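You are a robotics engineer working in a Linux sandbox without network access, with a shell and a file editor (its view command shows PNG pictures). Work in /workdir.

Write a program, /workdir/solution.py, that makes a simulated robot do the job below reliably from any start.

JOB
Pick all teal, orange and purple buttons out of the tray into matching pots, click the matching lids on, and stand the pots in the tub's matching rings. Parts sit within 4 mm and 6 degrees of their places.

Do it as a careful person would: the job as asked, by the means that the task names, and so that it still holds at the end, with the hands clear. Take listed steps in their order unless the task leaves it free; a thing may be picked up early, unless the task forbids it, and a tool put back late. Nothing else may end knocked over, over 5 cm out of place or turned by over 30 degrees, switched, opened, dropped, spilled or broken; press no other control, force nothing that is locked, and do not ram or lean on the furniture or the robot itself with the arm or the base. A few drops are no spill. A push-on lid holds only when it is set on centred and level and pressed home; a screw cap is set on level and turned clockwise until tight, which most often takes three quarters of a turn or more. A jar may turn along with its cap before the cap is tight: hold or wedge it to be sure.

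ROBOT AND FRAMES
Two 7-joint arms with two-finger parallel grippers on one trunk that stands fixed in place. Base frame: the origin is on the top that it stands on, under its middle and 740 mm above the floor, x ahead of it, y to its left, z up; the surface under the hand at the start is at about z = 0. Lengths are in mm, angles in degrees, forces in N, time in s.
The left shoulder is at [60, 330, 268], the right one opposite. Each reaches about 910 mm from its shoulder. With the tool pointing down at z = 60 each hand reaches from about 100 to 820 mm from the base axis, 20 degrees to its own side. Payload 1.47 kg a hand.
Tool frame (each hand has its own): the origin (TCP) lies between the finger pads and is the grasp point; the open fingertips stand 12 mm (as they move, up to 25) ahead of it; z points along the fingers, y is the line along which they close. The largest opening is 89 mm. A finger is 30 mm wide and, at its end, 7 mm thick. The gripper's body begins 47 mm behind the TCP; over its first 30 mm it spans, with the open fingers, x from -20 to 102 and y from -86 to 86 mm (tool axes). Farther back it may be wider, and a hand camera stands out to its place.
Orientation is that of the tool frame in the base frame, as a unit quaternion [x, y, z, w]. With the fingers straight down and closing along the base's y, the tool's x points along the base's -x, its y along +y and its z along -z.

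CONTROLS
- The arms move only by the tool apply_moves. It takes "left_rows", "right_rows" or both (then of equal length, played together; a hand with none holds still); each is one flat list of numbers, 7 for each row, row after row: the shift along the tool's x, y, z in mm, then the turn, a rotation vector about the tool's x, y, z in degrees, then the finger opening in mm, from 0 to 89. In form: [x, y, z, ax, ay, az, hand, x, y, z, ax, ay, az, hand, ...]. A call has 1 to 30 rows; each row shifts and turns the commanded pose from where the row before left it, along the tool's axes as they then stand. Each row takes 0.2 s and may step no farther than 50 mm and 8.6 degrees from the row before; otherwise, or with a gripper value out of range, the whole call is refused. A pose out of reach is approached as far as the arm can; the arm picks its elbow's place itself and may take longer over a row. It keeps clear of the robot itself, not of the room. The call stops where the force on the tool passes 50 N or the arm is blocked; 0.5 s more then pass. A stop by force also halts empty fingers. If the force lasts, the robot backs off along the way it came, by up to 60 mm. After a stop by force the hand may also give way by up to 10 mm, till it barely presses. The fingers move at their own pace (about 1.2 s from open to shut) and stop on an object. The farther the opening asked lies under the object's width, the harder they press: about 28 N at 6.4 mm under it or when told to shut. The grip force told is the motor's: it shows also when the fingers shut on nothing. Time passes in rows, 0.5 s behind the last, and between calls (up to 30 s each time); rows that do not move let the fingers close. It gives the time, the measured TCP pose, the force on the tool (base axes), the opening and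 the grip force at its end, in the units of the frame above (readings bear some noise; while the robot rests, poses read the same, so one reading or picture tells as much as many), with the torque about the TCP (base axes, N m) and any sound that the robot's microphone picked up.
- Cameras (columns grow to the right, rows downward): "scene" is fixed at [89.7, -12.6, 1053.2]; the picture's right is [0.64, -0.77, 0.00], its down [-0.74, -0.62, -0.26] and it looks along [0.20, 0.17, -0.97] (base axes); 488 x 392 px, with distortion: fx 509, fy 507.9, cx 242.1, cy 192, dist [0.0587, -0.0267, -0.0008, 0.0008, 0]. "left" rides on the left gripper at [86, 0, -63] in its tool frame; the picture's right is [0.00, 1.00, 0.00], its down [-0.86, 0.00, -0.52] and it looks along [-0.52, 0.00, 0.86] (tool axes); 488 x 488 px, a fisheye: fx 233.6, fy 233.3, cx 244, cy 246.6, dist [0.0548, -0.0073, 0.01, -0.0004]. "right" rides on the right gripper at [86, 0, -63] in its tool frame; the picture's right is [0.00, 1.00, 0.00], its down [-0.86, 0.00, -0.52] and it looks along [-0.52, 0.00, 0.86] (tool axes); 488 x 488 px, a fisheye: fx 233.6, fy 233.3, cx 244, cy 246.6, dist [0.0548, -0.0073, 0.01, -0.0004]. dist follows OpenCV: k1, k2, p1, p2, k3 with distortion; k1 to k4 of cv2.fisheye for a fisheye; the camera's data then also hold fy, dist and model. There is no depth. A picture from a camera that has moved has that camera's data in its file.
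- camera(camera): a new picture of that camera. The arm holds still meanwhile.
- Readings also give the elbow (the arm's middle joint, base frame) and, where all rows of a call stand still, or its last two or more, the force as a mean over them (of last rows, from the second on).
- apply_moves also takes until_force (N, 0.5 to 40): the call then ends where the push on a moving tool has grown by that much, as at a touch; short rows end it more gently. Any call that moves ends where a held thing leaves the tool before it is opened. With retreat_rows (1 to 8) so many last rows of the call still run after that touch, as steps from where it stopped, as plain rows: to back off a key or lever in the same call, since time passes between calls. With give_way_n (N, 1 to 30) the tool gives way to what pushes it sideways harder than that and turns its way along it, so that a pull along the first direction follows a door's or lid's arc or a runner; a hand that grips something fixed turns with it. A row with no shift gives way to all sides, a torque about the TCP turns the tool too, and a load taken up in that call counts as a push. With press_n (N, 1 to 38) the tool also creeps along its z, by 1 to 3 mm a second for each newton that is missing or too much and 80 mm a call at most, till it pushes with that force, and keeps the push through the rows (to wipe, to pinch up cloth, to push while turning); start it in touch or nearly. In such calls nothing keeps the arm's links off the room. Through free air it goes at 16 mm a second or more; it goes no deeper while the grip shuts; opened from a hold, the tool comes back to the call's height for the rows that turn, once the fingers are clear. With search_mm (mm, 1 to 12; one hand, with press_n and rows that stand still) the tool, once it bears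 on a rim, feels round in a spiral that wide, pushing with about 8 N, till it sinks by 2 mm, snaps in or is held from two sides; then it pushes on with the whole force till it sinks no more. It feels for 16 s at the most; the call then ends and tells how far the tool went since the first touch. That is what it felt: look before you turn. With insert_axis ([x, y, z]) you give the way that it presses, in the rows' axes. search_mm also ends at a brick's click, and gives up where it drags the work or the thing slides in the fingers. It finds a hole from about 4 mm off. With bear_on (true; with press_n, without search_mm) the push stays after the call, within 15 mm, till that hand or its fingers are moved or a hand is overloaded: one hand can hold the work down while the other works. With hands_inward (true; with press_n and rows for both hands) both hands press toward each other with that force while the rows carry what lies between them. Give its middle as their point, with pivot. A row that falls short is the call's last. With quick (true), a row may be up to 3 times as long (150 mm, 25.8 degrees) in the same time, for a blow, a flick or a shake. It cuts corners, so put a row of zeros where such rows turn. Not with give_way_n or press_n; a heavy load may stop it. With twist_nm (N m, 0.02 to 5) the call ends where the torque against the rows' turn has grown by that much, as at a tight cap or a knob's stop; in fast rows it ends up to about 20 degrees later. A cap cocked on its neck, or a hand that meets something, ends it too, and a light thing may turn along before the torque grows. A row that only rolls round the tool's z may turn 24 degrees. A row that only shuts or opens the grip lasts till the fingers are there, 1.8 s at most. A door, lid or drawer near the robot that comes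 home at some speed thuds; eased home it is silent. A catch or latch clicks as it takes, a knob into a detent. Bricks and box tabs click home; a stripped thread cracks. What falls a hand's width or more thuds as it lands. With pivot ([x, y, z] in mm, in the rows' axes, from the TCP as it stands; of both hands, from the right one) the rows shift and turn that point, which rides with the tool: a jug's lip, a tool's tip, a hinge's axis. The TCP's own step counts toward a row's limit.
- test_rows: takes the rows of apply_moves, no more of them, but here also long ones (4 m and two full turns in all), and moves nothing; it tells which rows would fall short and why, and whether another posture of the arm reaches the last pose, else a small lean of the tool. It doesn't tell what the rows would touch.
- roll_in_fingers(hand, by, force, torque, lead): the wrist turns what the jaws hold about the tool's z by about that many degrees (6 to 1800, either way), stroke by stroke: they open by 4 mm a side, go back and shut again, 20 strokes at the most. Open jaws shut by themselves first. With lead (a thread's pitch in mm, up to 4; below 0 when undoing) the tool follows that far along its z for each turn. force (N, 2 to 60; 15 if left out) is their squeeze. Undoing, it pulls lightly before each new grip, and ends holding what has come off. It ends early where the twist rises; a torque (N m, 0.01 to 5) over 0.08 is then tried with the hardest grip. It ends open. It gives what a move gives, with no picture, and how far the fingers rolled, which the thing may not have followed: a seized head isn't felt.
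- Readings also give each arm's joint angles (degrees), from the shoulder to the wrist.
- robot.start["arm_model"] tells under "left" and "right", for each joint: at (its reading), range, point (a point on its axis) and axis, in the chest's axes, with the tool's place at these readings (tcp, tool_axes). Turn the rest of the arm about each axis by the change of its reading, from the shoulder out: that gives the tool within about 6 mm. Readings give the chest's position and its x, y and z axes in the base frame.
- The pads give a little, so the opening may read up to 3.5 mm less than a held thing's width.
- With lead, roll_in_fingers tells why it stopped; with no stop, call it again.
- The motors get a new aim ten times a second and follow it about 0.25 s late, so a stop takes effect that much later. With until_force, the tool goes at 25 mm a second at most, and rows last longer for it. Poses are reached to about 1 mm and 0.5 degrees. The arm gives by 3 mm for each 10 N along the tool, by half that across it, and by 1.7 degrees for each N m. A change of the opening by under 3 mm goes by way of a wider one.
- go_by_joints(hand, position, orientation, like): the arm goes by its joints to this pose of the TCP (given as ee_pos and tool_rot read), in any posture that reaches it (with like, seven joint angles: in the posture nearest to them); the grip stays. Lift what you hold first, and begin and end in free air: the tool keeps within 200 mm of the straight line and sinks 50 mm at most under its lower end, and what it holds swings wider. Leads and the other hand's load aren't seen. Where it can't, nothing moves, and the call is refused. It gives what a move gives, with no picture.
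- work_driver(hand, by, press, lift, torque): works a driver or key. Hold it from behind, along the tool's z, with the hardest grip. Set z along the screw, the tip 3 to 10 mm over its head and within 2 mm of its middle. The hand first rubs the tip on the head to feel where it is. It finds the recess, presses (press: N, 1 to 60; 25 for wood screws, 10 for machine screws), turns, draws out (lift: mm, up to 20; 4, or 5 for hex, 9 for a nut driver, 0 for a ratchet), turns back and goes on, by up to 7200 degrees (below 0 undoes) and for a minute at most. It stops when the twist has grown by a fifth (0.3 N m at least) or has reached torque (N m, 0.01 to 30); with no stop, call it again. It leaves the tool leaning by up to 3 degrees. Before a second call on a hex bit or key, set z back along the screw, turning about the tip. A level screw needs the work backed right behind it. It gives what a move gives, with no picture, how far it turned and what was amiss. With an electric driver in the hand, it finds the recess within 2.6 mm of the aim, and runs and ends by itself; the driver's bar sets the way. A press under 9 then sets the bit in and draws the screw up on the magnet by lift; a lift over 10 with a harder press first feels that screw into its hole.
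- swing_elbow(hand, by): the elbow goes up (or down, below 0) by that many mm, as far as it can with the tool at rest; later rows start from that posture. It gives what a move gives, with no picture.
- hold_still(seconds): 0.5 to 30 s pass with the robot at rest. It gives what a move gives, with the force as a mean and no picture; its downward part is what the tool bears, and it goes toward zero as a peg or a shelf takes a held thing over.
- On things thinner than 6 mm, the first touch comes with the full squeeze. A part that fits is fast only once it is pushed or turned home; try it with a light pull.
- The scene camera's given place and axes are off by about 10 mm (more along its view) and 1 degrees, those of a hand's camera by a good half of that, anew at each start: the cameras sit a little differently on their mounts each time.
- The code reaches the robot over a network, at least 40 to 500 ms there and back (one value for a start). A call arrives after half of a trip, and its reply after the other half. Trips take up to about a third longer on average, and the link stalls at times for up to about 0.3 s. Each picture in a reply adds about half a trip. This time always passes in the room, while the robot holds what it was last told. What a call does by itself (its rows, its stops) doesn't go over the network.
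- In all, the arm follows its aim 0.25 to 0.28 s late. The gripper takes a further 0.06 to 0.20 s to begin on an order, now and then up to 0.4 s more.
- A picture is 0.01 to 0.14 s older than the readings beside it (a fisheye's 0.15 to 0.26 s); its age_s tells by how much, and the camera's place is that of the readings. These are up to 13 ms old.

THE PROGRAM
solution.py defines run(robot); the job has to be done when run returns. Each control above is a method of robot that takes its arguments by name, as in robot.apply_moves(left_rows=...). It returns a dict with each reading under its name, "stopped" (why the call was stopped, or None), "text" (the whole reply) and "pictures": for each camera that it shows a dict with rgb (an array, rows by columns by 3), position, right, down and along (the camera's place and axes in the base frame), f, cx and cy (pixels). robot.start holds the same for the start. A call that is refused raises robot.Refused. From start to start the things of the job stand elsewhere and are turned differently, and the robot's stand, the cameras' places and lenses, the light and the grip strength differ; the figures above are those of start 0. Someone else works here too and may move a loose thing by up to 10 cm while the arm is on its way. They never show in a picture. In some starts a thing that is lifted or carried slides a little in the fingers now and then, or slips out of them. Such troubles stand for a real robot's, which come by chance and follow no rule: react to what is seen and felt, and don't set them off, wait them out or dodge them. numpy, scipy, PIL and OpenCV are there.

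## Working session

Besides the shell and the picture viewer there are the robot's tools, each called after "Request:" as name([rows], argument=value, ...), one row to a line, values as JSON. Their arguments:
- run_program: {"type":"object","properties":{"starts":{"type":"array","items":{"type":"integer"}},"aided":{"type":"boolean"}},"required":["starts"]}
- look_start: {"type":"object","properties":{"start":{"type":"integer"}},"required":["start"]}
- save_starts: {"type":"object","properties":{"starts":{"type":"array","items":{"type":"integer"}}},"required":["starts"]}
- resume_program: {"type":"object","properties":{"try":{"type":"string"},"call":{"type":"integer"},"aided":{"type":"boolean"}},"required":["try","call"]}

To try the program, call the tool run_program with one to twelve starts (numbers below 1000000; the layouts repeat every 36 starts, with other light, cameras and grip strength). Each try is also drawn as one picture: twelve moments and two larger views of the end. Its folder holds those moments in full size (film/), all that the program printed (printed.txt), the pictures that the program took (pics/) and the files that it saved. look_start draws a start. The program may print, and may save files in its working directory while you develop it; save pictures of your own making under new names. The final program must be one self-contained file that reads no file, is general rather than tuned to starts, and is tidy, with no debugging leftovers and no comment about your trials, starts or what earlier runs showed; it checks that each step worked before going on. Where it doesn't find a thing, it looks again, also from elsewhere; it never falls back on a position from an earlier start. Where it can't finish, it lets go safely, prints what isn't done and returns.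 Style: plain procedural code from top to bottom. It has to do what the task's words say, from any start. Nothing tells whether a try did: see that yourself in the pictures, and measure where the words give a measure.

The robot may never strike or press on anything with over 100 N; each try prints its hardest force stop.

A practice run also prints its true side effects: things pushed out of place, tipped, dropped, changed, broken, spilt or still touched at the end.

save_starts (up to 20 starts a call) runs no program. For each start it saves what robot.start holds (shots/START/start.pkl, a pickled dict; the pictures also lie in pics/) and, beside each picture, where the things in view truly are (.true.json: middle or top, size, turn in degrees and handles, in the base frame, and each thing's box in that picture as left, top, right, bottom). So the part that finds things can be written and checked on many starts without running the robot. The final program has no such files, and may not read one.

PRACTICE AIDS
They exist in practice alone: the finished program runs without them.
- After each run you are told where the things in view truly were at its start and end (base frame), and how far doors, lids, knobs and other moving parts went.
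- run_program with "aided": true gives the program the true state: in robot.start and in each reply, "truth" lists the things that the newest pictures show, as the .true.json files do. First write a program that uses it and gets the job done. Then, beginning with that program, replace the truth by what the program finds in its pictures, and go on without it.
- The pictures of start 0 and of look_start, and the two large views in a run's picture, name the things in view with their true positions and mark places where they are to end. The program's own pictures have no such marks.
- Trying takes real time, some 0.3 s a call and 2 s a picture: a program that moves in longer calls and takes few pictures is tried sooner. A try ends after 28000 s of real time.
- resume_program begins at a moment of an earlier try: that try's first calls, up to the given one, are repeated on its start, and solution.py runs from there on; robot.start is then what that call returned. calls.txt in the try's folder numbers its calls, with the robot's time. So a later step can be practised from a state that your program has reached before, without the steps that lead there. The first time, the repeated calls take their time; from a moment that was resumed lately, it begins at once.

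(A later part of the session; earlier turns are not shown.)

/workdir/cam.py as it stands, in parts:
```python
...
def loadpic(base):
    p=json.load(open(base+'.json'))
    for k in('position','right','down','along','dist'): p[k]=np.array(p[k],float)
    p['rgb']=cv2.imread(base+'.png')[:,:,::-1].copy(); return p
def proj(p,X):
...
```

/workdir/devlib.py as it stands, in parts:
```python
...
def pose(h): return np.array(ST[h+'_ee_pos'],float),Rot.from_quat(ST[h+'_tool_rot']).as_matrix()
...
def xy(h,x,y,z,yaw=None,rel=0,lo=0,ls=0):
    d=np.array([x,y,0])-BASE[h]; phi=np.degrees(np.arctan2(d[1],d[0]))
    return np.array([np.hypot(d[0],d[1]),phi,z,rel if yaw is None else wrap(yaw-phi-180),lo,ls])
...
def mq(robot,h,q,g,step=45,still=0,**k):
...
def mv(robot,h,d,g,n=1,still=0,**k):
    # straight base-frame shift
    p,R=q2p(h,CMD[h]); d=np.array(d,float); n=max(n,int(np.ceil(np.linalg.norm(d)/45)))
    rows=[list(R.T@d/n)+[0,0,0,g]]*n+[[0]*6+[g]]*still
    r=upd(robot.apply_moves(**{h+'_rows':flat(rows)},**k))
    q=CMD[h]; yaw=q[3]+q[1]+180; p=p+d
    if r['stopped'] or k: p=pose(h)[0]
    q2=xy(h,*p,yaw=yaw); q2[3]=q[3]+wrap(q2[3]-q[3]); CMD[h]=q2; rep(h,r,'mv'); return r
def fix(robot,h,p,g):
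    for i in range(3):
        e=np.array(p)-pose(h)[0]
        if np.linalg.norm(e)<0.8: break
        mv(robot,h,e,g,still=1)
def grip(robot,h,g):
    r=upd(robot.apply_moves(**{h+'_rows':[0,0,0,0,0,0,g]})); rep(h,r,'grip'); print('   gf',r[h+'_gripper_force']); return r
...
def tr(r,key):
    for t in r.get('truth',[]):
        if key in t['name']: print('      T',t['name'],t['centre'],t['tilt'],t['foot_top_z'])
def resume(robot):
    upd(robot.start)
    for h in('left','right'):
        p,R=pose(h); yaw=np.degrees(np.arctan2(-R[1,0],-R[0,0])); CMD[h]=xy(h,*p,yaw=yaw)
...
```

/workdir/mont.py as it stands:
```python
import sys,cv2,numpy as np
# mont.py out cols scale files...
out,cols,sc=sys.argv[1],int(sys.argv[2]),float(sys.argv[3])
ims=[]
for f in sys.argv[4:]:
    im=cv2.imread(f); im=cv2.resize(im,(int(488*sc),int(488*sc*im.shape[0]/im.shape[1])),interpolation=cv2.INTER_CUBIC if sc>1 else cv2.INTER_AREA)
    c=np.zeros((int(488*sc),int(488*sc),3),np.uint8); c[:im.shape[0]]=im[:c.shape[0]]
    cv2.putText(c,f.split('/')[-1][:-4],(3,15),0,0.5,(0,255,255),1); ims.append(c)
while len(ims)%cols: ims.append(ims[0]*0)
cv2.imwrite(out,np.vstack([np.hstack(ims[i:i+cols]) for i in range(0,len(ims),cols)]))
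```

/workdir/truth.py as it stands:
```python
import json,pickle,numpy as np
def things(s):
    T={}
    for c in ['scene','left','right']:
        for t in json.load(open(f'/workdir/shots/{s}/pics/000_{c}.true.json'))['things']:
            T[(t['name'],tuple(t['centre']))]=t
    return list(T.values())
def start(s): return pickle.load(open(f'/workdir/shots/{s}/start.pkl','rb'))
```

Request:
resume_program(try="011_start0", call=108, aided=true)

```text
start 0: the program ran to its end; ended at 159 s after 30 calls; force stops 0; side effects: order lid teal is still touched; picture: runs/012_start0/film.png
truly, at the start (base frame, mm): order tub middle [453.0, 138.0, 12.0], turned -94.0 degrees; teal button pot middle [362.0, 322.0, 21.0], turned 1.0 degrees; teal coat button middle [527.0, 433.0, 7.0], turned 89.0 degrees; teal coat button middle [284.0, -91.0, 7.0], turned 112.0 degrees; teal coat button middle [182.0, 132.0, 7.0], turned -171.0 degrees; teal coat button middle [121.0, 108.0, 7.0], turned 119.0 degrees; orange button pot middle [461.0, 324.0, 21.0], turned -89.0 degrees; orange coat button middle [287.0, 213.0, 11.0], turned 65.0 degrees; orange coat button middle [292.0, 277.0, 7.0], turned 124.0 degrees; orange coat button middle [353.0, 263.0, 7.0], turned -101.0 degrees; orange coat button middle [131.0, 48.0, 7.0], turned -24.0 degrees; purple button pot middle [245.0, 345.0, 21.0], turned -68.0 degrees; purple coat button middle [150.0, 176.0, 7.0], turned 168.0 degrees; purple coat button middle [175.0, 272.0, 7.0], turned -152.0 degrees; purple coat button middle [161.0, -53.0, 7.0], turned 8.0 degrees; teal snap lid middle [405.0, -165.0, 5.0], turned 141.0 degrees
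truly, at the end (base frame, mm): order tub middle [453.0, 138.0, 12.0], turned -94.0 degrees; teal button pot middle [364.0, 325.0, 21.0], turned -1.0 degrees; teal coat button middle [376.0, 316.0, 12.0], turned 102.0 degrees; teal coat button middle [372.0, 336.0, 10.0], turned -142.0 degrees; teal coat button middle [359.0, 310.0, 10.0], turned -145.0 degrees; orange button pot middle [461.0, 324.0, 21.0], turned -89.0 degrees; orange coat button middle [288.0, 213.0, 11.0], turned 65.0 degrees; orange coat button middle [292.0, 277.0, 7.0], turned 124.0 degrees; orange coat button middle [353.0, 263.0, 7.0], turned -101.0 degrees; orange coat button middle [131.0, 48.0, 7.0], turned -24.0 degrees; purple button pot middle [245.0, 345.0, 21.0], turned -68.0 degrees; purple coat button middle [150.0, 176.0, 7.0], turned 168.0 degrees; purple coat button middle [175.0, 272.0, 7.0], turned -152.0 degrees; purple coat button middle [161.0, -53.0, 7.0], turned 8.0 degrees; teal snap lid middle [364.0, 327.0, 52.0], turned -167.0 degrees; orange snap lid middle [358.0, -63.0, 5.0], turned 161.0 degrees
```

```bash
cd /workdir; sed -e 's/\[-\?[0-9]*, .*//' runs/012_start0/log.txt | cut -c1-130 | head -5;  cut -c1-100 runs/012_start0/log.txt
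```

```text
=== off (0, 5)
mv l [363 328  70] err [ 1.3  0.1 -0.8] [ 0.1 -0.   0.1] w 58.5 Fz -0.4 t 126.3 
mv l [362 328  71] err [ 1.2  0.3 -0.6] [ 0.1 -0.   0. ] w 58.5 Fz 0.1 t 127.4 
mv l [364 329  65] err [-0.  0.  0.] [-0.2  0.2  0. ] w 58.5 Fz 0.9 t 130.2 
     ["stopped in row 10 (left hand): the force on the tool changed by as much as was asked; the commanded pose now lies on the ro
=== off (0, 5)
mv l [363 328  70] err [ 1.3  0.1 -0.8] [ 0.1 -0.   0.1] w 58.5 Fz -0.4 t 126.3 [-8, -14, 10, 161, 4
mv l [362 328  71] err [ 1.2  0.3 -0.6] [ 0.1 -0.   0. ] w 58.5 Fz 0.1 t 127.4 [-8, -14, 10, 162, 4,
mv l [364 329  65] err [-0.  0.  0.] [-0.2  0.2  0. ] w 58.5 Fz 0.9 t 130.2 [-8, -13, 9, 162, 4, 30,
     ["stopped in row 10 (left hand): the force on the tool changed by as much as was asked; the com
[0.2, -0.5, 0.9] [0.0, 0.0, 0.01]
      T teal snap lid [364.0, 329.0, 47.0] 0 [42.0, 53.0]
      T teal button pot [363.0, 322.0, 21.0] 0 [0.0, 42.0]
mv l [364 329  70] err [-1.4  0.2 -0.9] [-0.2  0.1  0.1] w 58.5 Fz 0.2 t 131.6 [-8, -14, 9, 162, 4, 
      T teal snap lid [363.0, 329.0, 52.0] 0 [46.0, 57.0]
      T teal button pot [363.0, 322.0, 21.0] 0 [0.0, 42.0]
=== off (0, 4)
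mv l [364 326  71] err [-0.4 -0.3 -0.5] [-0.2  0.1  0.1] w 58.5 Fz 0.6 t 133.0 [-8, -14, 10, 161, 4,
mv l [363 326  70] err [-0.1  0.   0. ] [-0.2  0.1  0.1] w 58.5 Fz 0.3 t 134.1 [-8, -14, 9, 162, 4, 
mv l [364 326  64] err [0. 0. 0.] [-0.3  0.   0.2] w 58.5 Fz 0.5 t 136.8 [-8, -13, 9, 162, 5, 31, -4
     ["stopped in row 10 (left hand): the force on the tool changed by as much as was asked; the com
[0.6, 0.0, 0.5] [-0.01, -0.08, -0.05]
      T teal snap lid [363.0, 325.0, 47.0] 1 [41.0, 53.0]
      T teal button pot [365.0, 322.0, 21.0] 0 [0.0, 42.0]
mv l [364 326  70] err [-0.8  0.6  0. ] [ 0.1 -0.2  0.2] w 58.5 Fz -1.3 t 138.2 [-8, -14, 10, 161, 4
      T teal snap lid [362.0, 326.0, 52.0] 1 [47.0, 58.0]
      T teal button pot [365.0, 323.0, 21.0] 0 [0.0, 42.0]
=== off (0, 3)
mv l [366 325  70] err [-0.1 -0.2 -0.3] [ 0.1 -0.2  0.2] w 58.5 Fz -0.3 t 139.6 [-8, -13, 10, 161, 4
mv l [365 326  70] err [0.5 0.4 0.3] [ 0.1 -0.2  0.2] w 58.5 Fz -0.6 t 140.7 [-8, -14, 10, 161, 4, 3
mv l [365 326  70] err [ 0.2  0.3 -0.2] [ 0.1 -0.2  0.2] w 58.5 Fz -0.2 t 141.8 [-8, -13, 10, 161, 4
mv l [364 325  64] err [-0.  0.  0.] [-0.5  0.2  0.2] w 58.5 Fz 1.0 t 144.4 [-8, -13, 9, 162, 5, 30,
     ["stopped in row 9 (left hand): the force on the tool changed by as much as was asked; the comm
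[1.3, 0.0, 1.0] [-0.02, -0.03, -0.01]
      T teal snap lid [364.0, 325.0, 47.0] 1 [41.0, 53.0]
      T teal button pot [365.0, 322.0, 21.0] 0 [0.0, 42.0]
mv l [364 325  70] err [-0.6  1.1 -0.4] [-0.  -0.2  0.2] w 58.5 Fz -0.1 t 145.8 [-8, -14, 9, 161, 4,
      T teal snap lid [363.0, 326.0, 52.0] 1 [47.0, 58.0]
      T teal button pot [364.0, 322.0, 21.0] 0 [0.0, 42.0]
=== off (0, 2.3)
mv l [365 323  70] err [-0.3  1.7 -0.6] [-0.  -0.2  0.2] w 58.5 Fz -0.2 t 147.2 [-8, -14, 10, 161, 4
mv l [365 325  62] err [0. 0. 0.] [-0.6 -0.1  0.3] w 58.5 Fz 0.5 t 150.2 [-8, -12, 9, 161, 5, 30, -5
     ["stopped in row 10 (left hand): the force on the tool changed by as much as was asked; the com
[0.5, 0.3, 0.5] [-0.05, -0.01, 0.02]
      T teal snap lid [364.0, 325.0, 45.0] 1 [39.0, 51.0]
      T teal button pot [364.0, 324.0, 21.0] 0 [0.0, 42.0]
mv l [365 325  70] err [-1.6 -0.9 -0.2] [ 0.1 -0.1  0.3] w 58.5 Fz -0.2 t 151.6 [-8, -14, 10, 161, 4
      T teal snap lid [363.0, 324.0, 53.0] 1 [47.0, 58.0]
      T teal button pot [364.0, 325.0, 21.0] 0 [0.0, 42.0]
=== off (0, 1.6)
mv l [366 328  70] err [-1.8 -0.5  0.6] [ 0.1 -0.1  0.3] w 58.5 Fz -0.7 t 153.0 [-8, -14, 9, 161, 4,
mv l [366 327  69] err [-1.6 -0.4  0.2] [ 0.1 -0.1  0.3] w 58.5 Fz 0.2 t 154.1 [-8, -14, 9, 161, 4, 
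mv l [366 327  63] err [0. 0. 0.] [-0.5  0.   0.3] w 58.5 Fz 1.1 t 156.8 [-8, -12, 9, 161, 4, 30, -5
     ["stopped in row 10 (left hand): the force on the tool changed by as much as was asked; the com
[0.2, -0.3, 1.1] [-0.03, 0.02, -0.02]
      T teal snap lid [366.0, 327.0, 46.0] 2 [40.0, 53.0]
      T teal button pot [364.0, 325.0, 21.0] 0 [0.0, 42.0]
mv l [366 327  70] err [-1.5  0.2 -0.3] [0.3 0.1 0.3] w 58.5 Fz -0.3 t 158.2 [-8, -14, 9, 161, 4, 32
      T teal snap lid [364.0, 327.0, 52.0] 2 [46.0, 59.0]
      T teal button pot [364.0, 325.0, 21.0] 0 [0.0, 42.0]
```

```bash
cd /workdir; cat > exp3.py <<'EOF'
sys.stdout=open('log.txt','w')
def run(robot):
    resume(robot); h='left'
    pot=np.array([363,323.])
    for off in [(3,3),(0,3),(2.5,0)]:
        print('=== off',off)
        fix(robot,h,[*(pot+off),70],0)
        r=mv(robot,h,[0,0,-14],0,n=10,until_force=3); 
        r=mv(robot,h,[0,0,0],0,n=5,press_n=16,search_mm=5); 
        print(r['left_force'],r['left_torque'])
        q=robot.camera(camera=h); tr(q,'teal s'); tr(q,'teal b')
        if 'snap' in ' '.join(l for l in r['text'].split('\n') if l.startswith('heard')): break
        mv(robot,h,[0,0,70-pose(h)[0][2]],0,still=1)
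        q=robot.camera(camera=h); tr(q,'teal s'); tr(q,'teal b')
        for t in q['truth']:
            if t['name']=='teal button pot': pot=np.array(t['centre'][:2])
    mv(robot,h,[0,0,50],0,still=1);q=robot.camera(camera=h); tr(q,'teal s'); tr(q,'teal b')
    sys.stdout.flush()
EOF
cat devlib.py exp3.py > solution.py
```

```text
(no output)
```

Request:
resume_program(try="011_start0", call=108, aided=true)

```text
start 0: the program ran to its end; ended at 144 s after 8 calls; force stops 0; side effects: order lid teal is still touched; picture: runs/013_start0/film.png
truly, at the start (base frame, mm): order tub middle [453.0, 138.0, 12.0], turned -94.0 degrees; teal button pot middle [362.0, 322.0, 21.0], turned 1.0 degrees; teal coat button middle [527.0, 433.0, 7.0], turned 89.0 degrees; teal coat button middle [284.0, -91.0, 7.0], turned 112.0 degrees; teal coat button middle [182.0, 132.0, 7.0], turned -171.0 degrees; teal coat button middle [121.0, 108.0, 7.0], turned 119.0 degrees; orange button pot middle [461.0, 324.0, 21.0], turned -89.0 degrees; orange coat button middle [287.0, 213.0, 11.0], turned 65.0 degrees; orange coat button middle [292.0, 277.0, 7.0], turned 124.0 degrees; orange coat button middle [353.0, 263.0, 7.0], turned -101.0 degrees; orange coat button middle [131.0, 48.0, 7.0], turned -24.0 degrees; purple button pot middle [245.0, 345.0, 21.0], turned -68.0 degrees; purple coat button middle [150.0, 176.0, 7.0], turned 168.0 degrees; purple coat button middle [175.0, 272.0, 7.0], turned -152.0 degrees; purple coat button middle [161.0, -53.0, 7.0], turned 8.0 degrees; teal snap lid middle [405.0, -165.0, 5.0], turned 141.0 degrees
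truly, at the end (base frame, mm): order tub middle [453.0, 138.0, 12.0], turned -94.0 degrees; teal button pot middle [366.0, 321.0, 70.0], turned 0.0 degrees; teal coat button middle [363.0, 306.0, 59.0], turned -143.0 degrees; orange button pot middle [461.0, 324.0, 21.0], turned -89.0 degrees; orange coat button middle [288.0, 213.0, 11.0], turned 65.0 degrees; orange coat button middle [292.0, 277.0, 7.0], turned 124.0 degrees; orange coat button middle [353.0, 263.0, 7.0], turned -101.0 degrees; orange coat button middle [131.0, 48.0, 7.0], turned -24.0 degrees; purple button pot middle [245.0, 345.0, 21.0], turned -68.0 degrees; purple coat button middle [150.0, 176.0, 7.0], turned 168.0 degrees; purple coat button middle [175.0, 272.0, 7.0], turned -152.0 degrees; purple coat button middle [161.0, -53.0, 7.0], turned 8.0 degrees; teal snap lid middle [366.0, 321.0, 89.0], turned -165.0 degrees; orange snap lid middle [358.0, -63.0, 5.0], turned 161.0 degrees; purple snap lid middle [465.0, -44.0, 5.0], turned -80.0 degrees; small orange button middle [373.0, 416.0, 14.0], turned 90.0 degrees
```

```bash
cd /workdir; sed -E 's/ t ([0-9.]+) \[.*/ t \1/' runs/013_start0/log.txt | cut -c1-400
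```

```text
=== off (3, 3)
mv l [366 326  70] err [ 1.   0.1 -0.5] [ 0.1 -0.   0.1] w 58.2 Fz -0.5 t 126.3
mv l [365 326  71] err [ 2.2  0.3 -1.1] [ 0.1 -0.   0. ] w 58.2 Fz 0.5 t 127.4
mv l [364 326  71] err [ 0.9  1.4 -1. ] [ 0.1 -0.   0. ] w 58.2 Fz -1.0 t 128.5
mv l [365 328  65] err [0. 0. 0.] [ 0.1 -0.   0.1] w 58.2 Fz 1.0 t 130.7
     ["stopped in row 7 (left hand): the force on the tool changed by as much as was asked; the commanded pose now lies on the row's line, as far along as the tool got"]
mv l [367 322  58] err [0. 0. 0.] [ 0.   0.6 -0.7] w 58.2 Fz 1.7 t 142.4
     ['the left tool went since the first touch: [1.9, -5.0, -6.7]', 'heard: snap', 'stopped in row 5 (left hand): it sank and bears again, or is held from two sides; the commanded pose is now the measured one']
[-0.4, 0.5, 1.7] [-0.04, 0.01, -0.02]
      T teal snap lid [367.0, 322.0, 40.0] 0 [35.0, 46.0]
      T teal button pot [367.0, 322.0, 21.0] 0 [0.0, 42.0]
mv l [367 322 108] err [-1.5 -1.2 -1. ] [ 0.   0.6 -0.7] w 58.2 Fz -0.9 t 144.0
      T teal snap lid [366.0, 321.0, 89.0] 0 [84.0, 95.0]
      T teal button pot [366.0, 321.0, 70.0] 0 [49.0, 91.0]
```

```bash
cd /workdir; tail -2 runs/013_start0/calls.txt; cat > exp4.py <<'EOF'
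sys.stdout=open('log.txt','w')
def run(robot):
    resume(robot); h='left'
    ring=np.array([458.,208])
    mv(robot,h,[0,0,15],0)
    mq(robot,h,xy(h,*ring,120,yaw=90),0); robot.camera(camera=h)
    for off in [(4,0),(-4,0),(0,4),(0,-4),(2.5,0),(0,2.5),(0,0)]:
        print('=== off',off)
        mv(robot,h,[*(ring+off-pose(h)[0][:2]),88-pose(h)[0][2]],0,still=1)
        fix(robot,h,[*(ring+off),88],0); robot.camera(camera=h)
        r=mv(robot,h,[0,0,-32],0,n=12,until_force=3); 
        q=robot.camera(camera=h); tr(q,'teal s'); tr(q,'teal b'); tr(q,'tub')
        if off!=(0,0): mv(robot,h,[0,0,88-pose(h)[0][2]],0)
    grip(robot,h,72); mv(robot,h,[0,0,50],72,still=1);q=robot.camera(camera=h); tr(q,'teal s'); tr(q,'teal b')
    sys.stdout.flush()
EOF
cat devlib.py exp4.py > solution.py
```

```text
115 144.0 s apply_moves
116 144.2 s camera
```

Request:
resume_program(try="013_start0", call=116, aided=true)

```text
start 0: the program ran to its end; ended at 196 s after 51 calls; force stops 0; side effects: none; picture: runs/014_start0/film.png
truly, at the start (base frame, mm): order tub middle [453.0, 138.0, 12.0], turned -94.0 degrees; teal button pot middle [362.0, 322.0, 21.0], turned 1.0 degrees; teal coat button middle [527.0, 433.0, 7.0], turned 89.0 degrees; teal coat button middle [284.0, -91.0, 7.0], turned 112.0 degrees; teal coat button middle [182.0, 132.0, 7.0], turned -171.0 degrees; teal coat button middle [121.0, 108.0, 7.0], turned 119.0 degrees; orange button pot middle [461.0, 324.0, 21.0], turned -89.0 degrees; orange coat button middle [287.0, 213.0, 11.0], turned 65.0 degrees; orange coat button middle [292.0, 277.0, 7.0], turned 124.0 degrees; orange coat button middle [353.0, 263.0, 7.0], turned -101.0 degrees; orange coat button middle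 [131.0, 48.0, 7.0], turned -24.0 degrees; purple button pot middle [245.0, 345.0, 21.0], turned -68.0 degrees; purple coat button middle [150.0, 176.0, 7.0], turned 168.0 degrees; purple coat button middle [175.0, 272.0, 7.0], turned -152.0 degrees; purple coat button middle [161.0, -53.0, 7.0], turned 8.0 degrees; teal snap lid middle [405.0, -165.0, 5.0], turned 141.0 degrees
truly, at the end (base frame, mm): order tub middle [452.0, 138.0, 12.0], turned -94.0 degrees; teal button pot middle [458.0, 211.0, 24.0], turned -89.0 degrees; orange button pot middle [461.0, 324.0, 21.0], turned -89.0 degrees; orange coat button middle [288.0, 213.0, 11.0], turned 65.0 degrees; orange coat button middle [292.0, 277.0, 7.0], turned 124.0 degrees; orange coat button middle [353.0, 263.0, 7.0], turned -101.0 degrees; orange coat button middle [131.0, 48.0, 7.0], turned -24.0 degrees; purple button pot middle [245.0, 345.0, 21.0], turned -68.0 degrees; purple coat button middle [150.0, 176.0, 7.0], turned 168.0 degrees; purple coat button middle [175.0, 272.0, 7.0], turned -152.0 degrees; purple coat button middle [161.0, -53.0, 7.0], turned 8.0 degrees; teal snap lid middle [458.0, 211.0, 43.0], turned 106.0 degrees; orange snap lid middle [358.0, -63.0, 5.0], turned 161.0 degrees; purple snap lid middle [465.0, -44.0, 5.0], turned -80.0 degrees; black coat button middle [333.0, 164.0, 11.0], turned 90.0 degrees; leaflet middle [629.0, 120.0, 133.0], turned -90.0 degrees
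```

```bash
cd /workdir; sed -E 's/ t ([0-9.]+) \[.*/ t \1/' runs/014_start0/log.txt | cut -c1-100 | grep -B1 -E 'stopped|T |===' | grep -v stopped; python mont.py tmp/m.png 4 1 $(ls runs/014_start0/pics/*_left.png | sort | sed -n '2,4p;15,20p')
```

```text
mq l [458 208 120] err [0.1 1.  0.9] [ 0.6  0.2 -0.2] w 58.5 Fz -1.2 t 148.6
=== off (4, 0)
--
mv l [463 207  77] err [0. 0. 0.] [ 0.6  0.2 -0.2] w 58.5 Fz 1.3 t 153.3
      T teal snap lid [463.0, 207.0, 60.0] 1 [54.0, 65.0]
      T teal button pot [463.0, 208.0, 40.0] 1 [19.0, 62.0]
      T order tub [453.0, 138.0, 12.0] 0 [0.0, 24.0]
mv l [463 207  88] err [-0.7  0.1 -0.9] [ 0.6  0.2 -0.2] w 58.5 Fz 0.2 t 154.6
=== off (-4, 0)
--
mv l [454 206  77] err [0. 0. 0.] [ 0.6  0.1 -0.2] w 58.5 Fz 0.4 t 161.3
      T teal snap lid [454.0, 207.0, 60.0] 1 [54.0, 66.0]
      T teal button pot [454.0, 207.0, 40.0] 1 [19.0, 62.0]
      T order tub [453.0, 138.0, 12.0] 0 [0.0, 24.0]
mv l [454 206  88] err [-1.4  1.6  0.3] [ 0.6  0.2 -0.2] w 58.5 Fz -0.6 t 162.5
=== off (0, 4)
--
mv l [458 212  74] err [0. 0. 0.] [ 0.6  0.2 -0.2] w 58.5 Fz -0.6 t 167.2
      T teal snap lid [458.0, 212.0, 56.0] 1 [50.0, 62.0]
      T teal button pot [458.0, 212.0, 37.0] 1 [15.0, 58.0]
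      T order tub [453.0, 138.0, 12.0] 0 [0.0, 24.0]
mv l [458 212  88] err [-1.2  0.6  0.4] [ 0.6  0.2 -0.2] w 58.5 Fz -1.0 t 168.4
=== off (0, -4)
--
mv l [460 204  77] err [0. 0. 0.] [ 0.6  0.1 -0.2] w 58.5 Fz 0.1 t 175.1
      T teal snap lid [460.0, 205.0, 60.0] 1 [54.0, 65.0]
      T teal button pot [460.0, 205.0, 40.0] 1 [19.0, 62.0]
      T order tub [453.0, 138.0, 12.0] 0 [0.0, 24.0]
mv l [460 204  88] err [ 0.3  0.4 -0.2] [ 0.6  0.2 -0.2] w 58.5 Fz -0.7 t 176.3
=== off (2.5, 0)
--
mv l [460 208  77] err [0. 0. 0.] [ 0.6  0.2 -0.2] w 58.5 Fz 0.5 t 179.7
      T teal snap lid [460.0, 208.0, 59.0] 1 [54.0, 65.0]
      T teal button pot [461.0, 208.0, 40.0] 1 [19.0, 61.0]
      T order tub [453.0, 138.0, 12.0] 0 [0.0, 24.0]
mv l [460 208  88] err [-0.7  0.2  0.5] [ 0.6  0.2 -0.2] w 58.5 Fz -0.9 t 180.9
=== off (0, 2.5)
--
mv l [458 212  61] err [-0.  0. -0.] [ 0.6  0.2 -0.2] w 58.5 Fz 0.0 t 186.5
      T teal snap lid [458.0, 212.0, 44.0] 1 [38.0, 49.0]
      T teal button pot [458.0, 212.0, 24.0] 1 [3.0, 46.0]
      T order tub [453.0, 138.0, 12.0] 0 [0.0, 24.0]
mv l [458 212  88] err [-4.5  0.4 -0.5] [ 0.6  0.2 -0.2] w 58.5 Fz -0.3 t 187.7
=== off (0, 0)
--
mv l [459 208  77] err [-0.  0.  0.] [ 0.7  0.2 -0.2] w 58.5 Fz 1.4 t 192.3
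      T teal snap lid [459.0, 208.0, 59.0] 1 [54.0, 65.0]
      T teal button pot [459.0, 208.0, 40.0] 1 [18.0, 61.0]
      T order tub [452.0, 138.0, 12.0] 0 [0.0, 24.0]
--
mv l [459 208 127] err [-1.7  0.  -1.5] [ 0.7  0.2 -0.2] w 71.4 Fz -0.2 t 195.7
      T teal snap lid [458.0, 211.0, 43.0] 0 [38.0, 49.0]
      T teal button pot [458.0, 211.0, 24.0] 0 [3.0, 45.0]
```

View /workdir/tmp/m.png

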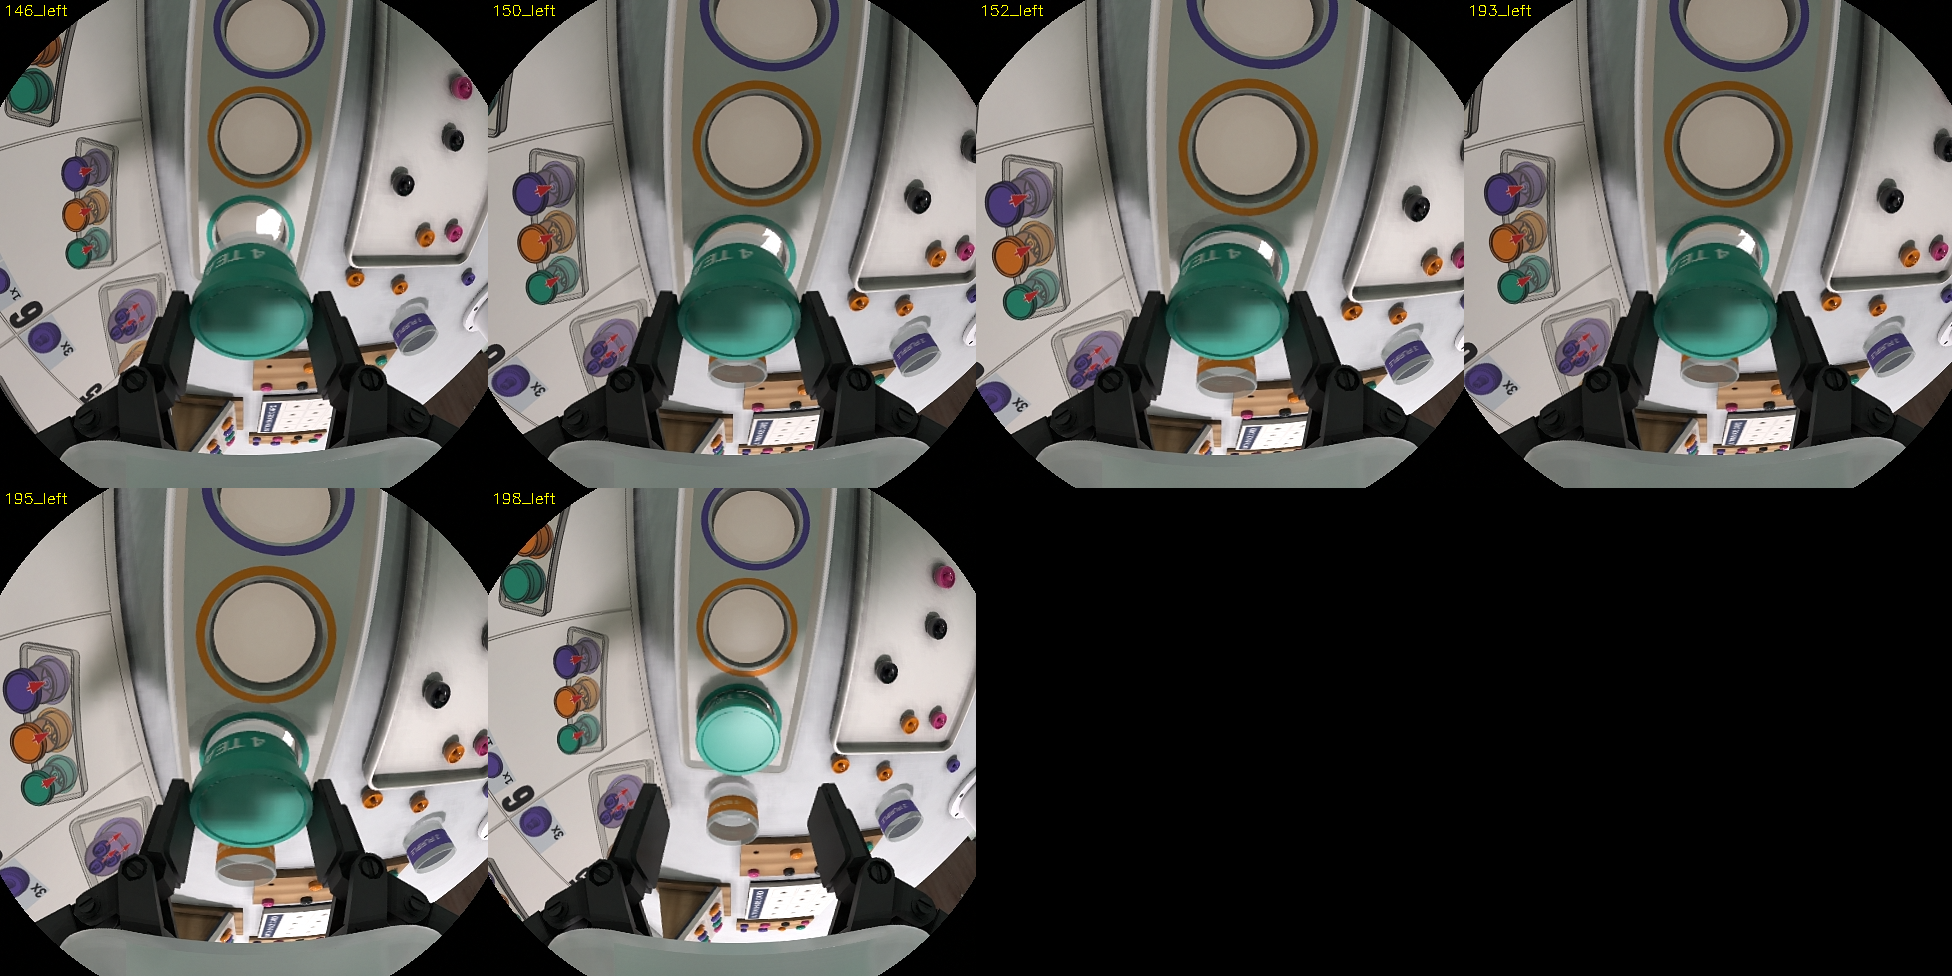

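```bash
cd /workdir; cat > data.py <<'EOF'
import glob,os,numpy as np
from cam import loadpic
RUNS={int(d.split('start')[1]):d for d in sorted(glob.glob('/workdir/runs/009_start*'))+['/workdir/runs/008_start18']}
def views(d):
    V=[]
    for f in sorted(glob.glob(d+'/pics/*.png')):
        b=os.path.basename(f)
        if 'scene' in b or b.startswith('000'): continue
        p=loadpic(f[:-4]); p['hand']='left' if 'left' in b else 'right'; p['name']=b[:-4]; V.append(p)
    return V
EOF
cat > tmp/a.py <<'EOF'
import sys; sys.path.insert(0,'/workdir')
from cam import *; from data import *; from truth import *
for s,d in sorted(RUNS.items()):
    V=views(d); T=things(s); out=f'{s:2d} '
    for hand in('left','right'):
        for c in('teal','orange','purple'):
            H=[]
            for p in V:
                if p['hand']!=hand: continue
                hsv=cv2.cvtColor(p['rgb'].astype(np.float32)/255,cv2.COLOR_RGB2HSV)
                for t in T:
                    if t['name']==c+' coat button':
                        u,v=proj(p,t['centre']).round().astype(int)
                        if np.hypot(u-244,v-246)>225 or v>280 or v<12 : continue
                        w=hsv[v-9:v+10,u-9:u+10].reshape(-1,3); ch=w[:,1]*(w[:,2]>0.1)*w[:,2]**.5; k=np.argsort(-ch)[:25]
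                        H.append(np.median(w[k],0))
            H=np.array(H)
            if len(H): out+=f'| {np.percentile(H[:,0],10):.0f}-{np.percentile(H[:,0],90):.0f} s{np.percentile(H[:,1],10):.2f} v{np.percentile(H[:,2],10):.2f} '
        w=np.vstack([p['rgb'][40:280,100:380].reshape(-1,3) for p in V if p['hand']==hand]).astype(float); g=w.mean(1)
        k=(g>np.percentile(g,60))&(g<np.percentile(g,85)); out+=str(np.median(w[k],0).astype(int))
    print(out)
EOF
python tmp/a.py
```

```text
 0 | 168-170 s0.77 v0.25 | 28-30 s0.86 v0.58 | 253-254 s0.53 v0.37 [212 207 209]| 168-171 s0.65 v0.26 | 27-28 s0.84 v0.57 | 252-254 s0.50 v0.41 [174 176 178]
 2 | 97-167 s0.79 v0.19 | 28-30 s0.89 v0.32 | 251-254 s0.52 v0.21 [173 173 170]| 166-167 s0.74 v0.35 | 28-29 s0.80 v0.32 | 256-257 s0.53 v0.38 [188 182 176]
 6 | 162-165 s0.71 v0.24 | 27-29 s0.79 v0.32 | 252-257 s0.46 v0.26 [192 188 178]| 165-167 s0.70 v0.35 | 27-30 s0.81 v0.54 | 252-256 s0.51 v0.32 [177 176 168]
 9 | 166-168 s0.73 v0.26 | 26-29 s0.83 v0.40 | 252-256 s0.54 v0.25 [188 181 177]| 167-169 s0.72 v0.41 | 25-29 s0.76 v0.63 | 254-255 s0.53 v0.41 [193 190 188]
12 | 166-169 s0.65 v0.32 | 26-30 s0.78 v0.56 | 249-253 s0.48 v0.26 [206 206 205]| 167-169 s0.66 v0.45 | 27-27 s0.77 v0.69 | 251-253 s0.51 v0.48 [200 206 205]
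16 | 166-171 s0.71 v0.17 | 28-30 s0.87 v0.33 | 251-252 s0.53 v0.23 [157 158 161]| 171-172 s0.73 v0.35 | 29-31 s0.89 v0.53 | 250-251 s0.52 v0.48 [167 174 180]
18 | 165-170 s0.74 v0.21 | 28-31 s0.72 v0.48 | 249-252 s0.46 v0.41 [205 211 211]| 168-169 s0.79 v0.38 | 27-31 s0.78 v0.57 | 250-252 s0.47 v0.44 [179 188 186]
22 | 163-167 s0.72 v0.23 | 27-29 s0.84 v0.31 | 253-256 s0.49 v0.26 [176 172 165]| 165-169 s0.65 v0.29 | 28-30 s0.86 v0.50 | 252-253 s0.53 v0.37 [153 158 155]
24 | 166-169 s0.73 v0.28 | 27-30 s0.86 v0.35 | 248-255 s0.48 v0.19 [192 186 182]| 165-167 s0.69 v0.40 | 28-31 s0.76 v0.52 | 251-252 s0.46 v0.38 [176 183 178]
26 | 162-166 s0.65 v0.28 | 27-30 s0.86 v0.49 | 256-258 s0.47 v0.32 [209 202 191]| 161-166 s0.67 v0.27 | 28-30 s0.92 v0.50 | 255-256 s0.43 v0.34 [177 177 165]
30 | 164-167 s0.76 v0.25 | 28-30 s0.84 v0.31 | 250-255 s0.51 v0.15 [180 178 171]| 166-168 s0.65 v0.43 | 28-31 s0.82 v0.68 | 253-254 s0.51 v0.54 [209 215 210]
32 | 161-165 s0.78 v0.28 | 28-30 s0.89 v0.46 | 255-259 s0.47 v0.22 [222 215 200]| 160-163 s0.73 v0.28 | 27-28 s0.89 v0.35 | 262-264 s0.47 v0.37 [208 192 172]
33 | 164-167 s0.79 v0.18 | 28-30 s0.87 v0.33 | 249-252 s0.51 v0.23 [162 165 160]| 164-167 s0.75 v0.31 | 28-30 s0.82 v0.52 | 252-253 s0.44 v0.39 [163 167 161]
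```

```bash
cd /workdir; cat > vis0.py <<'EOF'
import numpy as np, cv2
from scipy.spatial.transform import Rotation as Rot
from scipy.optimize import least_squares
COLOURS=('teal','orange','purple')
HUE={'teal':(166,16,0.70),'orange':(28,11,0.80),'purple':(255,22,0.48)}
MOUNT={'left':np.zeros(6),'right':np.zeros(6)}
def make_view(p,hand,gap=89):
    v={'hand':hand,'rgb':np.asarray(p['rgb']),'gap':gap,'given_pos':np.array(p['position'],float),
       'given_axes':Rot.from_matrix(np.array([p['right'],p['down'],p['along']],float).T).as_matrix(),
       'f':np.array([p['f'],p['fy']]),'c':np.array([p['cx'],p['cy']]),'k':np.array(p['dist'],float)}
    place(v,MOUNT[hand])
    rgb=v['rgb'].astype(np.float32)
    hue=cv2.cvtColor(rgb/255,cv2.COLOR_RGB2HSV)[...,0]
    top=rgb.max(2); sat=(top-rgb.min(2))/(top+6)
    for c,(h,w,s) in HUE.items():
        v[c]=(np.clip(2*(1.3-np.abs(hue-h)/w),0,1)*sat/s).astype(np.float32)
    return v
def place(v,m):
    v['pos']=v['given_pos']+v['given_axes']@m[:3]
    v['axes']=v['given_axes']@Rot.from_rotvec(m[3:],degrees=True).as_matrix()
def project(v,X):
    d=(np.asarray(X,float)-v['pos'])@v['axes']
    r=np.hypot(d[...,0],d[...,1])+1e-9; t=np.arctan2(r,d[...,2]); q=np.minimum(t*t,2.0); k=v['k']
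    return v['c']+v['f']*d[...,:2]*(t*(1+q*(k[0]+q*(k[1]+q*(k[2]+q*k[3]))))/r)[...,None]
def rays(v,uv):
    n=(np.asarray(uv,float)-v['c'])/v['f']; r=np.linalg.norm(n,axis=-1)+1e-9; t=r.copy(); k=v['k']
    for _ in range(8):
        q=t*t; t=r/(1+q*(k[0]+q*(k[1]+q*(k[2]+q*k[3]))))
    return np.concatenate([n*(np.sin(t)/r)[...,None],np.cos(t)[...,None]],-1)@v['axes'].T
def on_level(v,uv,z):
    d=rays(v,uv); return v['pos'][:2]+d[...,:2]*((z-v['pos'][2])/np.minimum(d[...,2],-0.05))[...,None]
def sample(im,uv):
    u=np.asarray(uv,np.float32); flat=u.reshape(-1,2); n=len(flat)
    pad=np.zeros((-(-n//1000)*1000,2),np.float32); pad[:n]=flat
    out=cv2.remap(im,pad.reshape(-1,1000,2),None,cv2.INTER_LINEAR)
    return out.reshape((-1,)+im.shape[2:])[:n].reshape(u.shape[:-1]+im.shape[2:])
def in_sight(v,uv):
    d=uv-v['c']
    return (np.hypot(d[...,0],d[...,1])<255)&(uv.min(-1)>2)&(uv[...,0]<485)&((uv[...,1]<275)|((np.abs(d[...,0])<v['gap']*0.8-6)&(uv[...,1]<400)))
def xyz(xy,z): 
    xy=np.asarray(xy,float); return np.concatenate([xy,np.broadcast_to(z,xy.shape[:-1])[...,None]],-1)
def unit(a): return np.stack([np.cos(a),np.sin(a)],-1)
def grid(x0,x1,y0,y1,res):
    return np.stack(np.meshgrid(np.arange(x1,x0,-res),np.arange(y1,y0,-res),indexing='ij'),-1)
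EOF
cat > tmp/a.py <<'EOF'
import sys; sys.path.insert(0,'/workdir')
from vis0 import *; from data import *; from truth import *
RZ=19
def ring_points(v,c,xy,R=33.5):
    a=np.linspace(0,2*np.pi,72,endpoint=False); r=np.arange(R-7,R+7.01,0.25)
    uv=project(v,xyz(xy+unit(a)[:,None]*r[:,None],RZ)); ok=in_sight(v,uv).all(1)
    rgb=sample(v['rgb'].astype(np.float32),uv); R_,G,B=rgb[...,0],rgb[...,1],rgb[...,2]
    t={'teal':G-R_,'orange':R_-B,'purple':B-G}[c]; pk=t.max(1,keepdims=True); w=np.clip(t-0.4*pk,0,None)
    ok&=(sample(v[c],uv).max(1)>0.5)&(w[:,0]==0)&(w[:,-1]==0)
    m=(w*r).sum(1)/(w.sum(1)+1e-9)
    return project(v,xyz(xy+unit(a)*m[:,None],RZ))[ok]
def coarse(v,c,xy):
    G=grid(xy[0]-16,xy[0]+16,xy[1]-16,xy[1]+16,1).reshape(-1,2); a=np.linspace(0,2*np.pi,36,endpoint=False)
    uv=project(v,xyz(G[:,None]+33.5*unit(a),RZ)); ok=in_sight(v,uv); s=(np.minimum(sample(v[c],uv),1)*ok).mean(1)
    return G[s.argmax()],s.max()
for s,d in sorted(RUNS.items()):
    V=[make_view(p,p['hand']) for p in views(d)]; tub=[t for t in things(s) if 'tub' in t['name']][0]
    ax=unit(np.radians(tub['yaw'])); C0=np.array(tub['centre'][:2])+np.array([-73,0,73])[:,None]*ax
    for hand in('left','right'):
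        O=[]
        for v in V:
            if v['hand']!=hand: continue
            for i,c in enumerate(COLOURS):
                xy,sc=coarse(v,c,C0[i])
                if sc>0.35:
                    uv=ring_points(v,c,xy)
                    if len(uv)>20: O.append((v,i,uv))
        def res(x):
            out=[]
            for v,i,uv in O:
                place(v,x[:6]); e=np.linalg.norm(on_level(v,uv,RZ)-x[6+2*i:8+2*i],axis=1)-x[12]
                out.append(e*250/np.linalg.norm(v['pos']-xyz(x[6+2*i:8+2*i],RZ)))
            return np.concatenate(out+[x[:3]/20,x[3:6]/2])
        r=least_squares(res,np.r_[np.zeros(6),C0.ravel(),33.5],loss='soft_l1',f_scale=0.3); x=r.x; C=x[6:12].reshape(3,2)
        sd=np.sqrt(np.diag(np.linalg.inv(r.jac.T@r.jac)))*np.std(r.fun)
        print(s,hand[0],len(O),'m',x[:6].round(1),'R %.2f'%x[12],'rms %.2f'%np.std(r.fun),'dC',(C.mean(0)-tub['centre'][:2]).round(1),'pitch',np.linalg.norm(np.diff(C,axis=0),axis=1).round(2),'sd',sd[:3].round(2))
EOF
time python tmp/a.py
```

```text
0 l 15 m [-2.3 -3.2  5.3 -0.5 -0.4 -0.1] R 32.10 rms 0.16 dC [-0.5  0. ] pitch [73.93 73.92] sd [0.05 0.05 0.04]
0 r 9 m [ 3.2  3.1  6.9 -0.6  0.3 -0.2] R 32.02 rms 0.10 dC [-0.2 -0.9] pitch [73.75 73.9 ] sd [0.05 0.07 0.05]
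2 l 7 m [ 3.2  4.  -0.9 -0.3  0.3 -0.3] R 32.07 rms 0.09 dC [0.4 1. ] pitch [73.84 73.78] sd [0.05 0.1  0.08]
2 r 14 m [ 2.8 -1.   3.2 -0.2  0.3 -0.1] R 32.13 rms 0.12 dC [-0.3  0.6] pitch [73.94 74.01] sd [0.06 0.07 0.04]Traceback (most recent call last):
  File "/workdir/tmp/a.py", line 35, in <module>
    sd=np.sqrt(np.diag(np.linalg.inv(r.jac.T@r.jac)))*np.std(r.fun)
                       ~~~~~~~~~~~~~^^^^^^^^^^^^^^^
    ainv = _umath_linalg.inv(a, signature=signature)
    raise LinAlgError("Singular matrix")
numpy.linalg.LinAlgError: Singular matrix

real	0m3.120s
user	0m3.547s
sys	0m0.170s
```

```bash
cd /workdir; sed -i 's/np.linalg.inv/np.linalg.pinv/; s/33\.5/32.1/g; s/\[-73,0,73\]/[-74,0,74]/' tmp/a.py; sed -i "s/print(s,hand\[0\],/print(s,hand[0],tub['yaw'],/" tmp/a.py; python tmp/a.py; python -c "
from truth import *
print([ [t['yaw'] for t in things(s) if 'tub' in t['name']] for s in range(36)])"
```

```text
0 l -94.0 15 m [-2.3 -3.1  5.3 -0.5 -0.4 -0.1] R 32.09 rms 0.16 dC [-0.5  0. ] pitch [73.93 73.91] sd [0.05 0.05 0.04]
0 r -94.0 10 m [ 3.2  2.9  6.9 -0.6  0.3 -0.3] R 32.01 rms 0.11 dC [-0.2 -1. ] pitch [73.72 73.93] sd [0.05 0.08 0.05]
2 l -92.0 8 m [ 3.4  4.1 -0.8 -0.3  0.2 -0.3] R 32.05 rms 0.10 dC [0.4 0.9] pitch [73.87 73.69] sd [0.04 0.1  0.08]
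2 r -92.0 14 m [ 2.8 -1.   3.2 -0.2  0.3 -0.1] R 32.13 rms 0.12 dC [-0.3  0.6] pitch [73.94 74.02] sd [0.06 0.07 0.04]
6 l -90.0 14 m [-8.1  2.4 -5.7  0.1 -0.1  0.1] R 32.14 rms 0.13 dC [0.1 0.3] pitch [74.06 74.06] sd [0.05 0.05 0.04]
6 r -90.0 11 m [ 1.5 -5.8  9.3 -0.2  0.2  0.4] R 32.10 rms 0.09 dC [ 0.1 -0.2] pitch [73.98 73.96] sd [0.03 0.05 0.03]
9 l -90.0 15 m [ -6.3  -2.5 -12.2  -0.6  -0.5   0.1] R 32.13 rms 0.13 dC [ 0.1 -0.3] pitch [73.98 73.93] sd [0.05 0.04 0.03]
9 r -90.0 11 m [ 3.8 -0.3  4.1  0.  -0.4  0.3] R 32.09 rms 0.10 dC [-0.1  0.3] pitch [74.01 74.01] sd [0.04 0.06 0.04]
12 l -95.0 11 m [ 4.4 -0.6 -8.3  0.1 -0.2  0.1] R 32.03 rms 0.09 dC [-0.1  0.3] pitch [73.98 73.92] sd [0.04 0.04 0.03]
12 r -95.0 8 m [ 2.9  5.8  1.8  0.2  0.4 -0.2] R 32.19 rms 0.12 dC [0.6 0.5] pitch [74.24 74.42] sd [0.07 0.13 0.09]
16 l -90.0 15 m [ 0.5 -4.7  3.5  0.   0.3  0.4] R 32.16 rms 0.19 dC [ 0.  -0.5] pitch [74.07 74.05] sd [0.07 0.06 0.05]
16 r -90.0 11 m [ 0.7  3.4  5.6  0.2 -0.8  0.2] R 32.12 rms 0.10 dC [ 0.5 -0.4] pitch [74.03 73.93] sd [0.04 0.06 0.05]
18 l -90.0 11 m [ 5.3 -0.3  5.1 -0.6 -0.   0.9] R 31.94 rms 0.26 dC [-0.2 -1. ] pitch [73.65 73.75] sd [0.12 0.11 0.08]
18 r -90.0 6 m [-4.4 -1.1 10.5  0.2  0.5  0.4] R 31.82 rms 0.07 dC [ 0.5 -2.1] pitch [73.35 73.43] sd [0.05 0.13 0.08]
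22 l -91.0 10 m [-1.7  5.1 -4.3 -0.3 -0.3 -0. ] R 32.04 rms 0.12 dC [ 0.  -0.1] pitch [74.   73.99] sd [0.07 0.06 0.05]
22 r -91.0 9 m [-0.   2.7 -1.4  0.2 -0.2 -0.3] R 32.01 rms 0.09 dC [ 0.5 -0.3] pitch [73.71 73.88] sd [0.04 0.07 0.05]
24 l -90.0 18 m [ 4.9 -0.1  1.8  0.3 -0.4  0.4] R 32.11 rms 0.21 dC [ 0.4 -1.2] pitch [73.93 73.94] sd [0.06 0.09 0.03]
24 r -90.0 5 m [ 2.3 -2.3 -0.3  0.6 -0.3 -0. ] R 31.93 rms 0.07 dC [-4.   2.5] pitch [84.9 73.8] sd [0.06 0.2  0.1 ]
26 l -90.0 13 m [-2.6 -0.3  4.4  0.7 -0.5 -0.8] R 32.13 rms 0.13 dC [-0.  0.] pitch [74.06 74.06] sd [0.06 0.05 0.04]
26 r -90.0 9 m [ 3.4 -6.3  4.  -0.1 -0.2  0.1] R 32.10 rms 0.12 dC [0.4 0.6] pitch [73.94 74.23] sd [0.06 0.09 0.06]
30 l -90.0 15 m [-0.2  4.1 -8.5  0.5 -0.4  0.6] R 32.16 rms 0.12 dC [0.2 0.5] pitch [74.01 74.04] sd [0.04 0.04 0.03]
30 r -90.0 10 m [ -0.3   0.8 -16.7  -0.   -0.2   0.3] R 32.04 rms 0.11 dC [-0.1 -0.1] pitch [73.92 74.06] sd [0.05 0.08 0.06]
32 l -88.0 11 m [-0.3  0.3  6.  -0.2  0.2  0.4] R 32.17 rms 0.13 dC [-0.7 -0.5] pitch [74.05 74.06] sd [0.06 0.06 0.05]
32 r -88.0 12 m [-1.1  2.9  1.8  0.2  0.8  0.1] R 32.09 rms 0.08 dC [-0.3 -0.2] pitch [73.93 73.89] sd [0.03 0.05 0.03]
33 l -88.0 13 m [ 0.8  3.3  2.9 -0.3 -0.4 -0. ] R 32.16 rms 0.13 dC [ 0.6 -0.3] pitch [74.06 74.02] sd [0.06 0.04 0.04]
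33 r -88.0 12 m [ 5.9  1.4 17.1 -0.2 -0.2 -0.1] R 32.11 rms 0.20 dC [0.4 0.6] pitch [73.9  74.06] sd [0.07 0.11 0.08]
[[-94.0], [-90.0], [-92.0], [-88.0], [-93.0], [-91.0], [-90.0], [-91.0], [-91.0], [-90.0], [-84.0], [-88.0], [-95.0], [-90.0], [-91.0], [-90.0], [-90.0], [-86.0], [-90.0], [-88.0], [-90.0], [-91.0], [-91.0], [-90.0], [-90.0], [-90.0], [-90.0], [-90.0], [-90.0], [-90.0], [-90.0], [-89.0], [-88.0], [-88.0], [-88.0], [-92.0]]/workdir/tmp/a.py:35: RuntimeWarning: invalid value encountered in sqrt
  sd=np.sqrt(np.diag(np.linalg.pinv(r.jac.T@r.jac)))*np.std(r.fun)
```

```bash
cd /workdir; cat > tmp/a.py <<'EOF'
import sys; sys.path.insert(0,'/workdir')
from vis0 import *; from data import *; from truth import *
MOUNT['left'][:]=[-2.3,-3.1,5.3,-0.5,-0.4,-0.1]
def L(b): return make_view(loadpic(b),'left')
ims=[]
for b,c in [('runs/010_start0/pics/033_left',(362,322)),('runs/010_start0/pics/029_left',(362,322)),('runs/010_start0/pics/089_left',(461,324)),('runs/009_start0/pics/054_left',(362,322)),('runs/011_start0/pics/144_left',(245,345)),('runs/011_start0/pics/144_left',(364,324))]:
    v=L(b); c=np.array(c,float); d=v['pos'][:2]-c; a0=np.arctan2(d[1],d[0])
    A,Z=np.meshgrid(a0+np.radians(np.arange(-100,100,0.5)),np.arange(55,-5,-0.2))
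    im=sample(v['rgb'],project(v,xyz(c+27*unit(A),Z))).copy()
    for z in range(0,55,5): y=int((55-z)/0.2); cv2.line(im,(190,y),(210,y),(255,0,0)); cv2.putText(im,str(z),(212,y+4),0,0.35,(255,0,0))
    ims.append(im)
for b,c,z in [('runs/010_start0/pics/064_left',(131,48),9),('runs/010_start0/pics/064_left',(121,108),9),('runs/010_start0/pics/064_left',(121,108),2)]:
    v=L(b); im=sample(v['rgb'],project(v,xyz(grid(c[0]-15,c[0]+15,c[1]-20,c[1]+20,0.1),z))).copy(); cv2.circle(im,(200,150),95,(255,0,0)); ims.append(im)
for b,c,z in [('runs/011_start0/pics/115_left',(405,-165),10.5),('runs/011_start0/pics/115_left',(405,-165),0),('runs/011_start0/pics/144_left',(364,324),45.5)]:
    v=L(b); im=sample(v['rgb'],project(v,xyz(grid(c[0]-37.5,c[0]+37.5,c[1]-50,c[1]+50,0.25),z))).copy(); cv2.circle(im,(200,150),118,(255,0,0)); ims.append(im)
cv2.imwrite('tmp/m.png',np.vstack([np.hstack(ims[i:i+3]) for i in range(0,12,3)])[:,:,::-1])
EOF
python tmp/a.py
```

```text
(no output)
```

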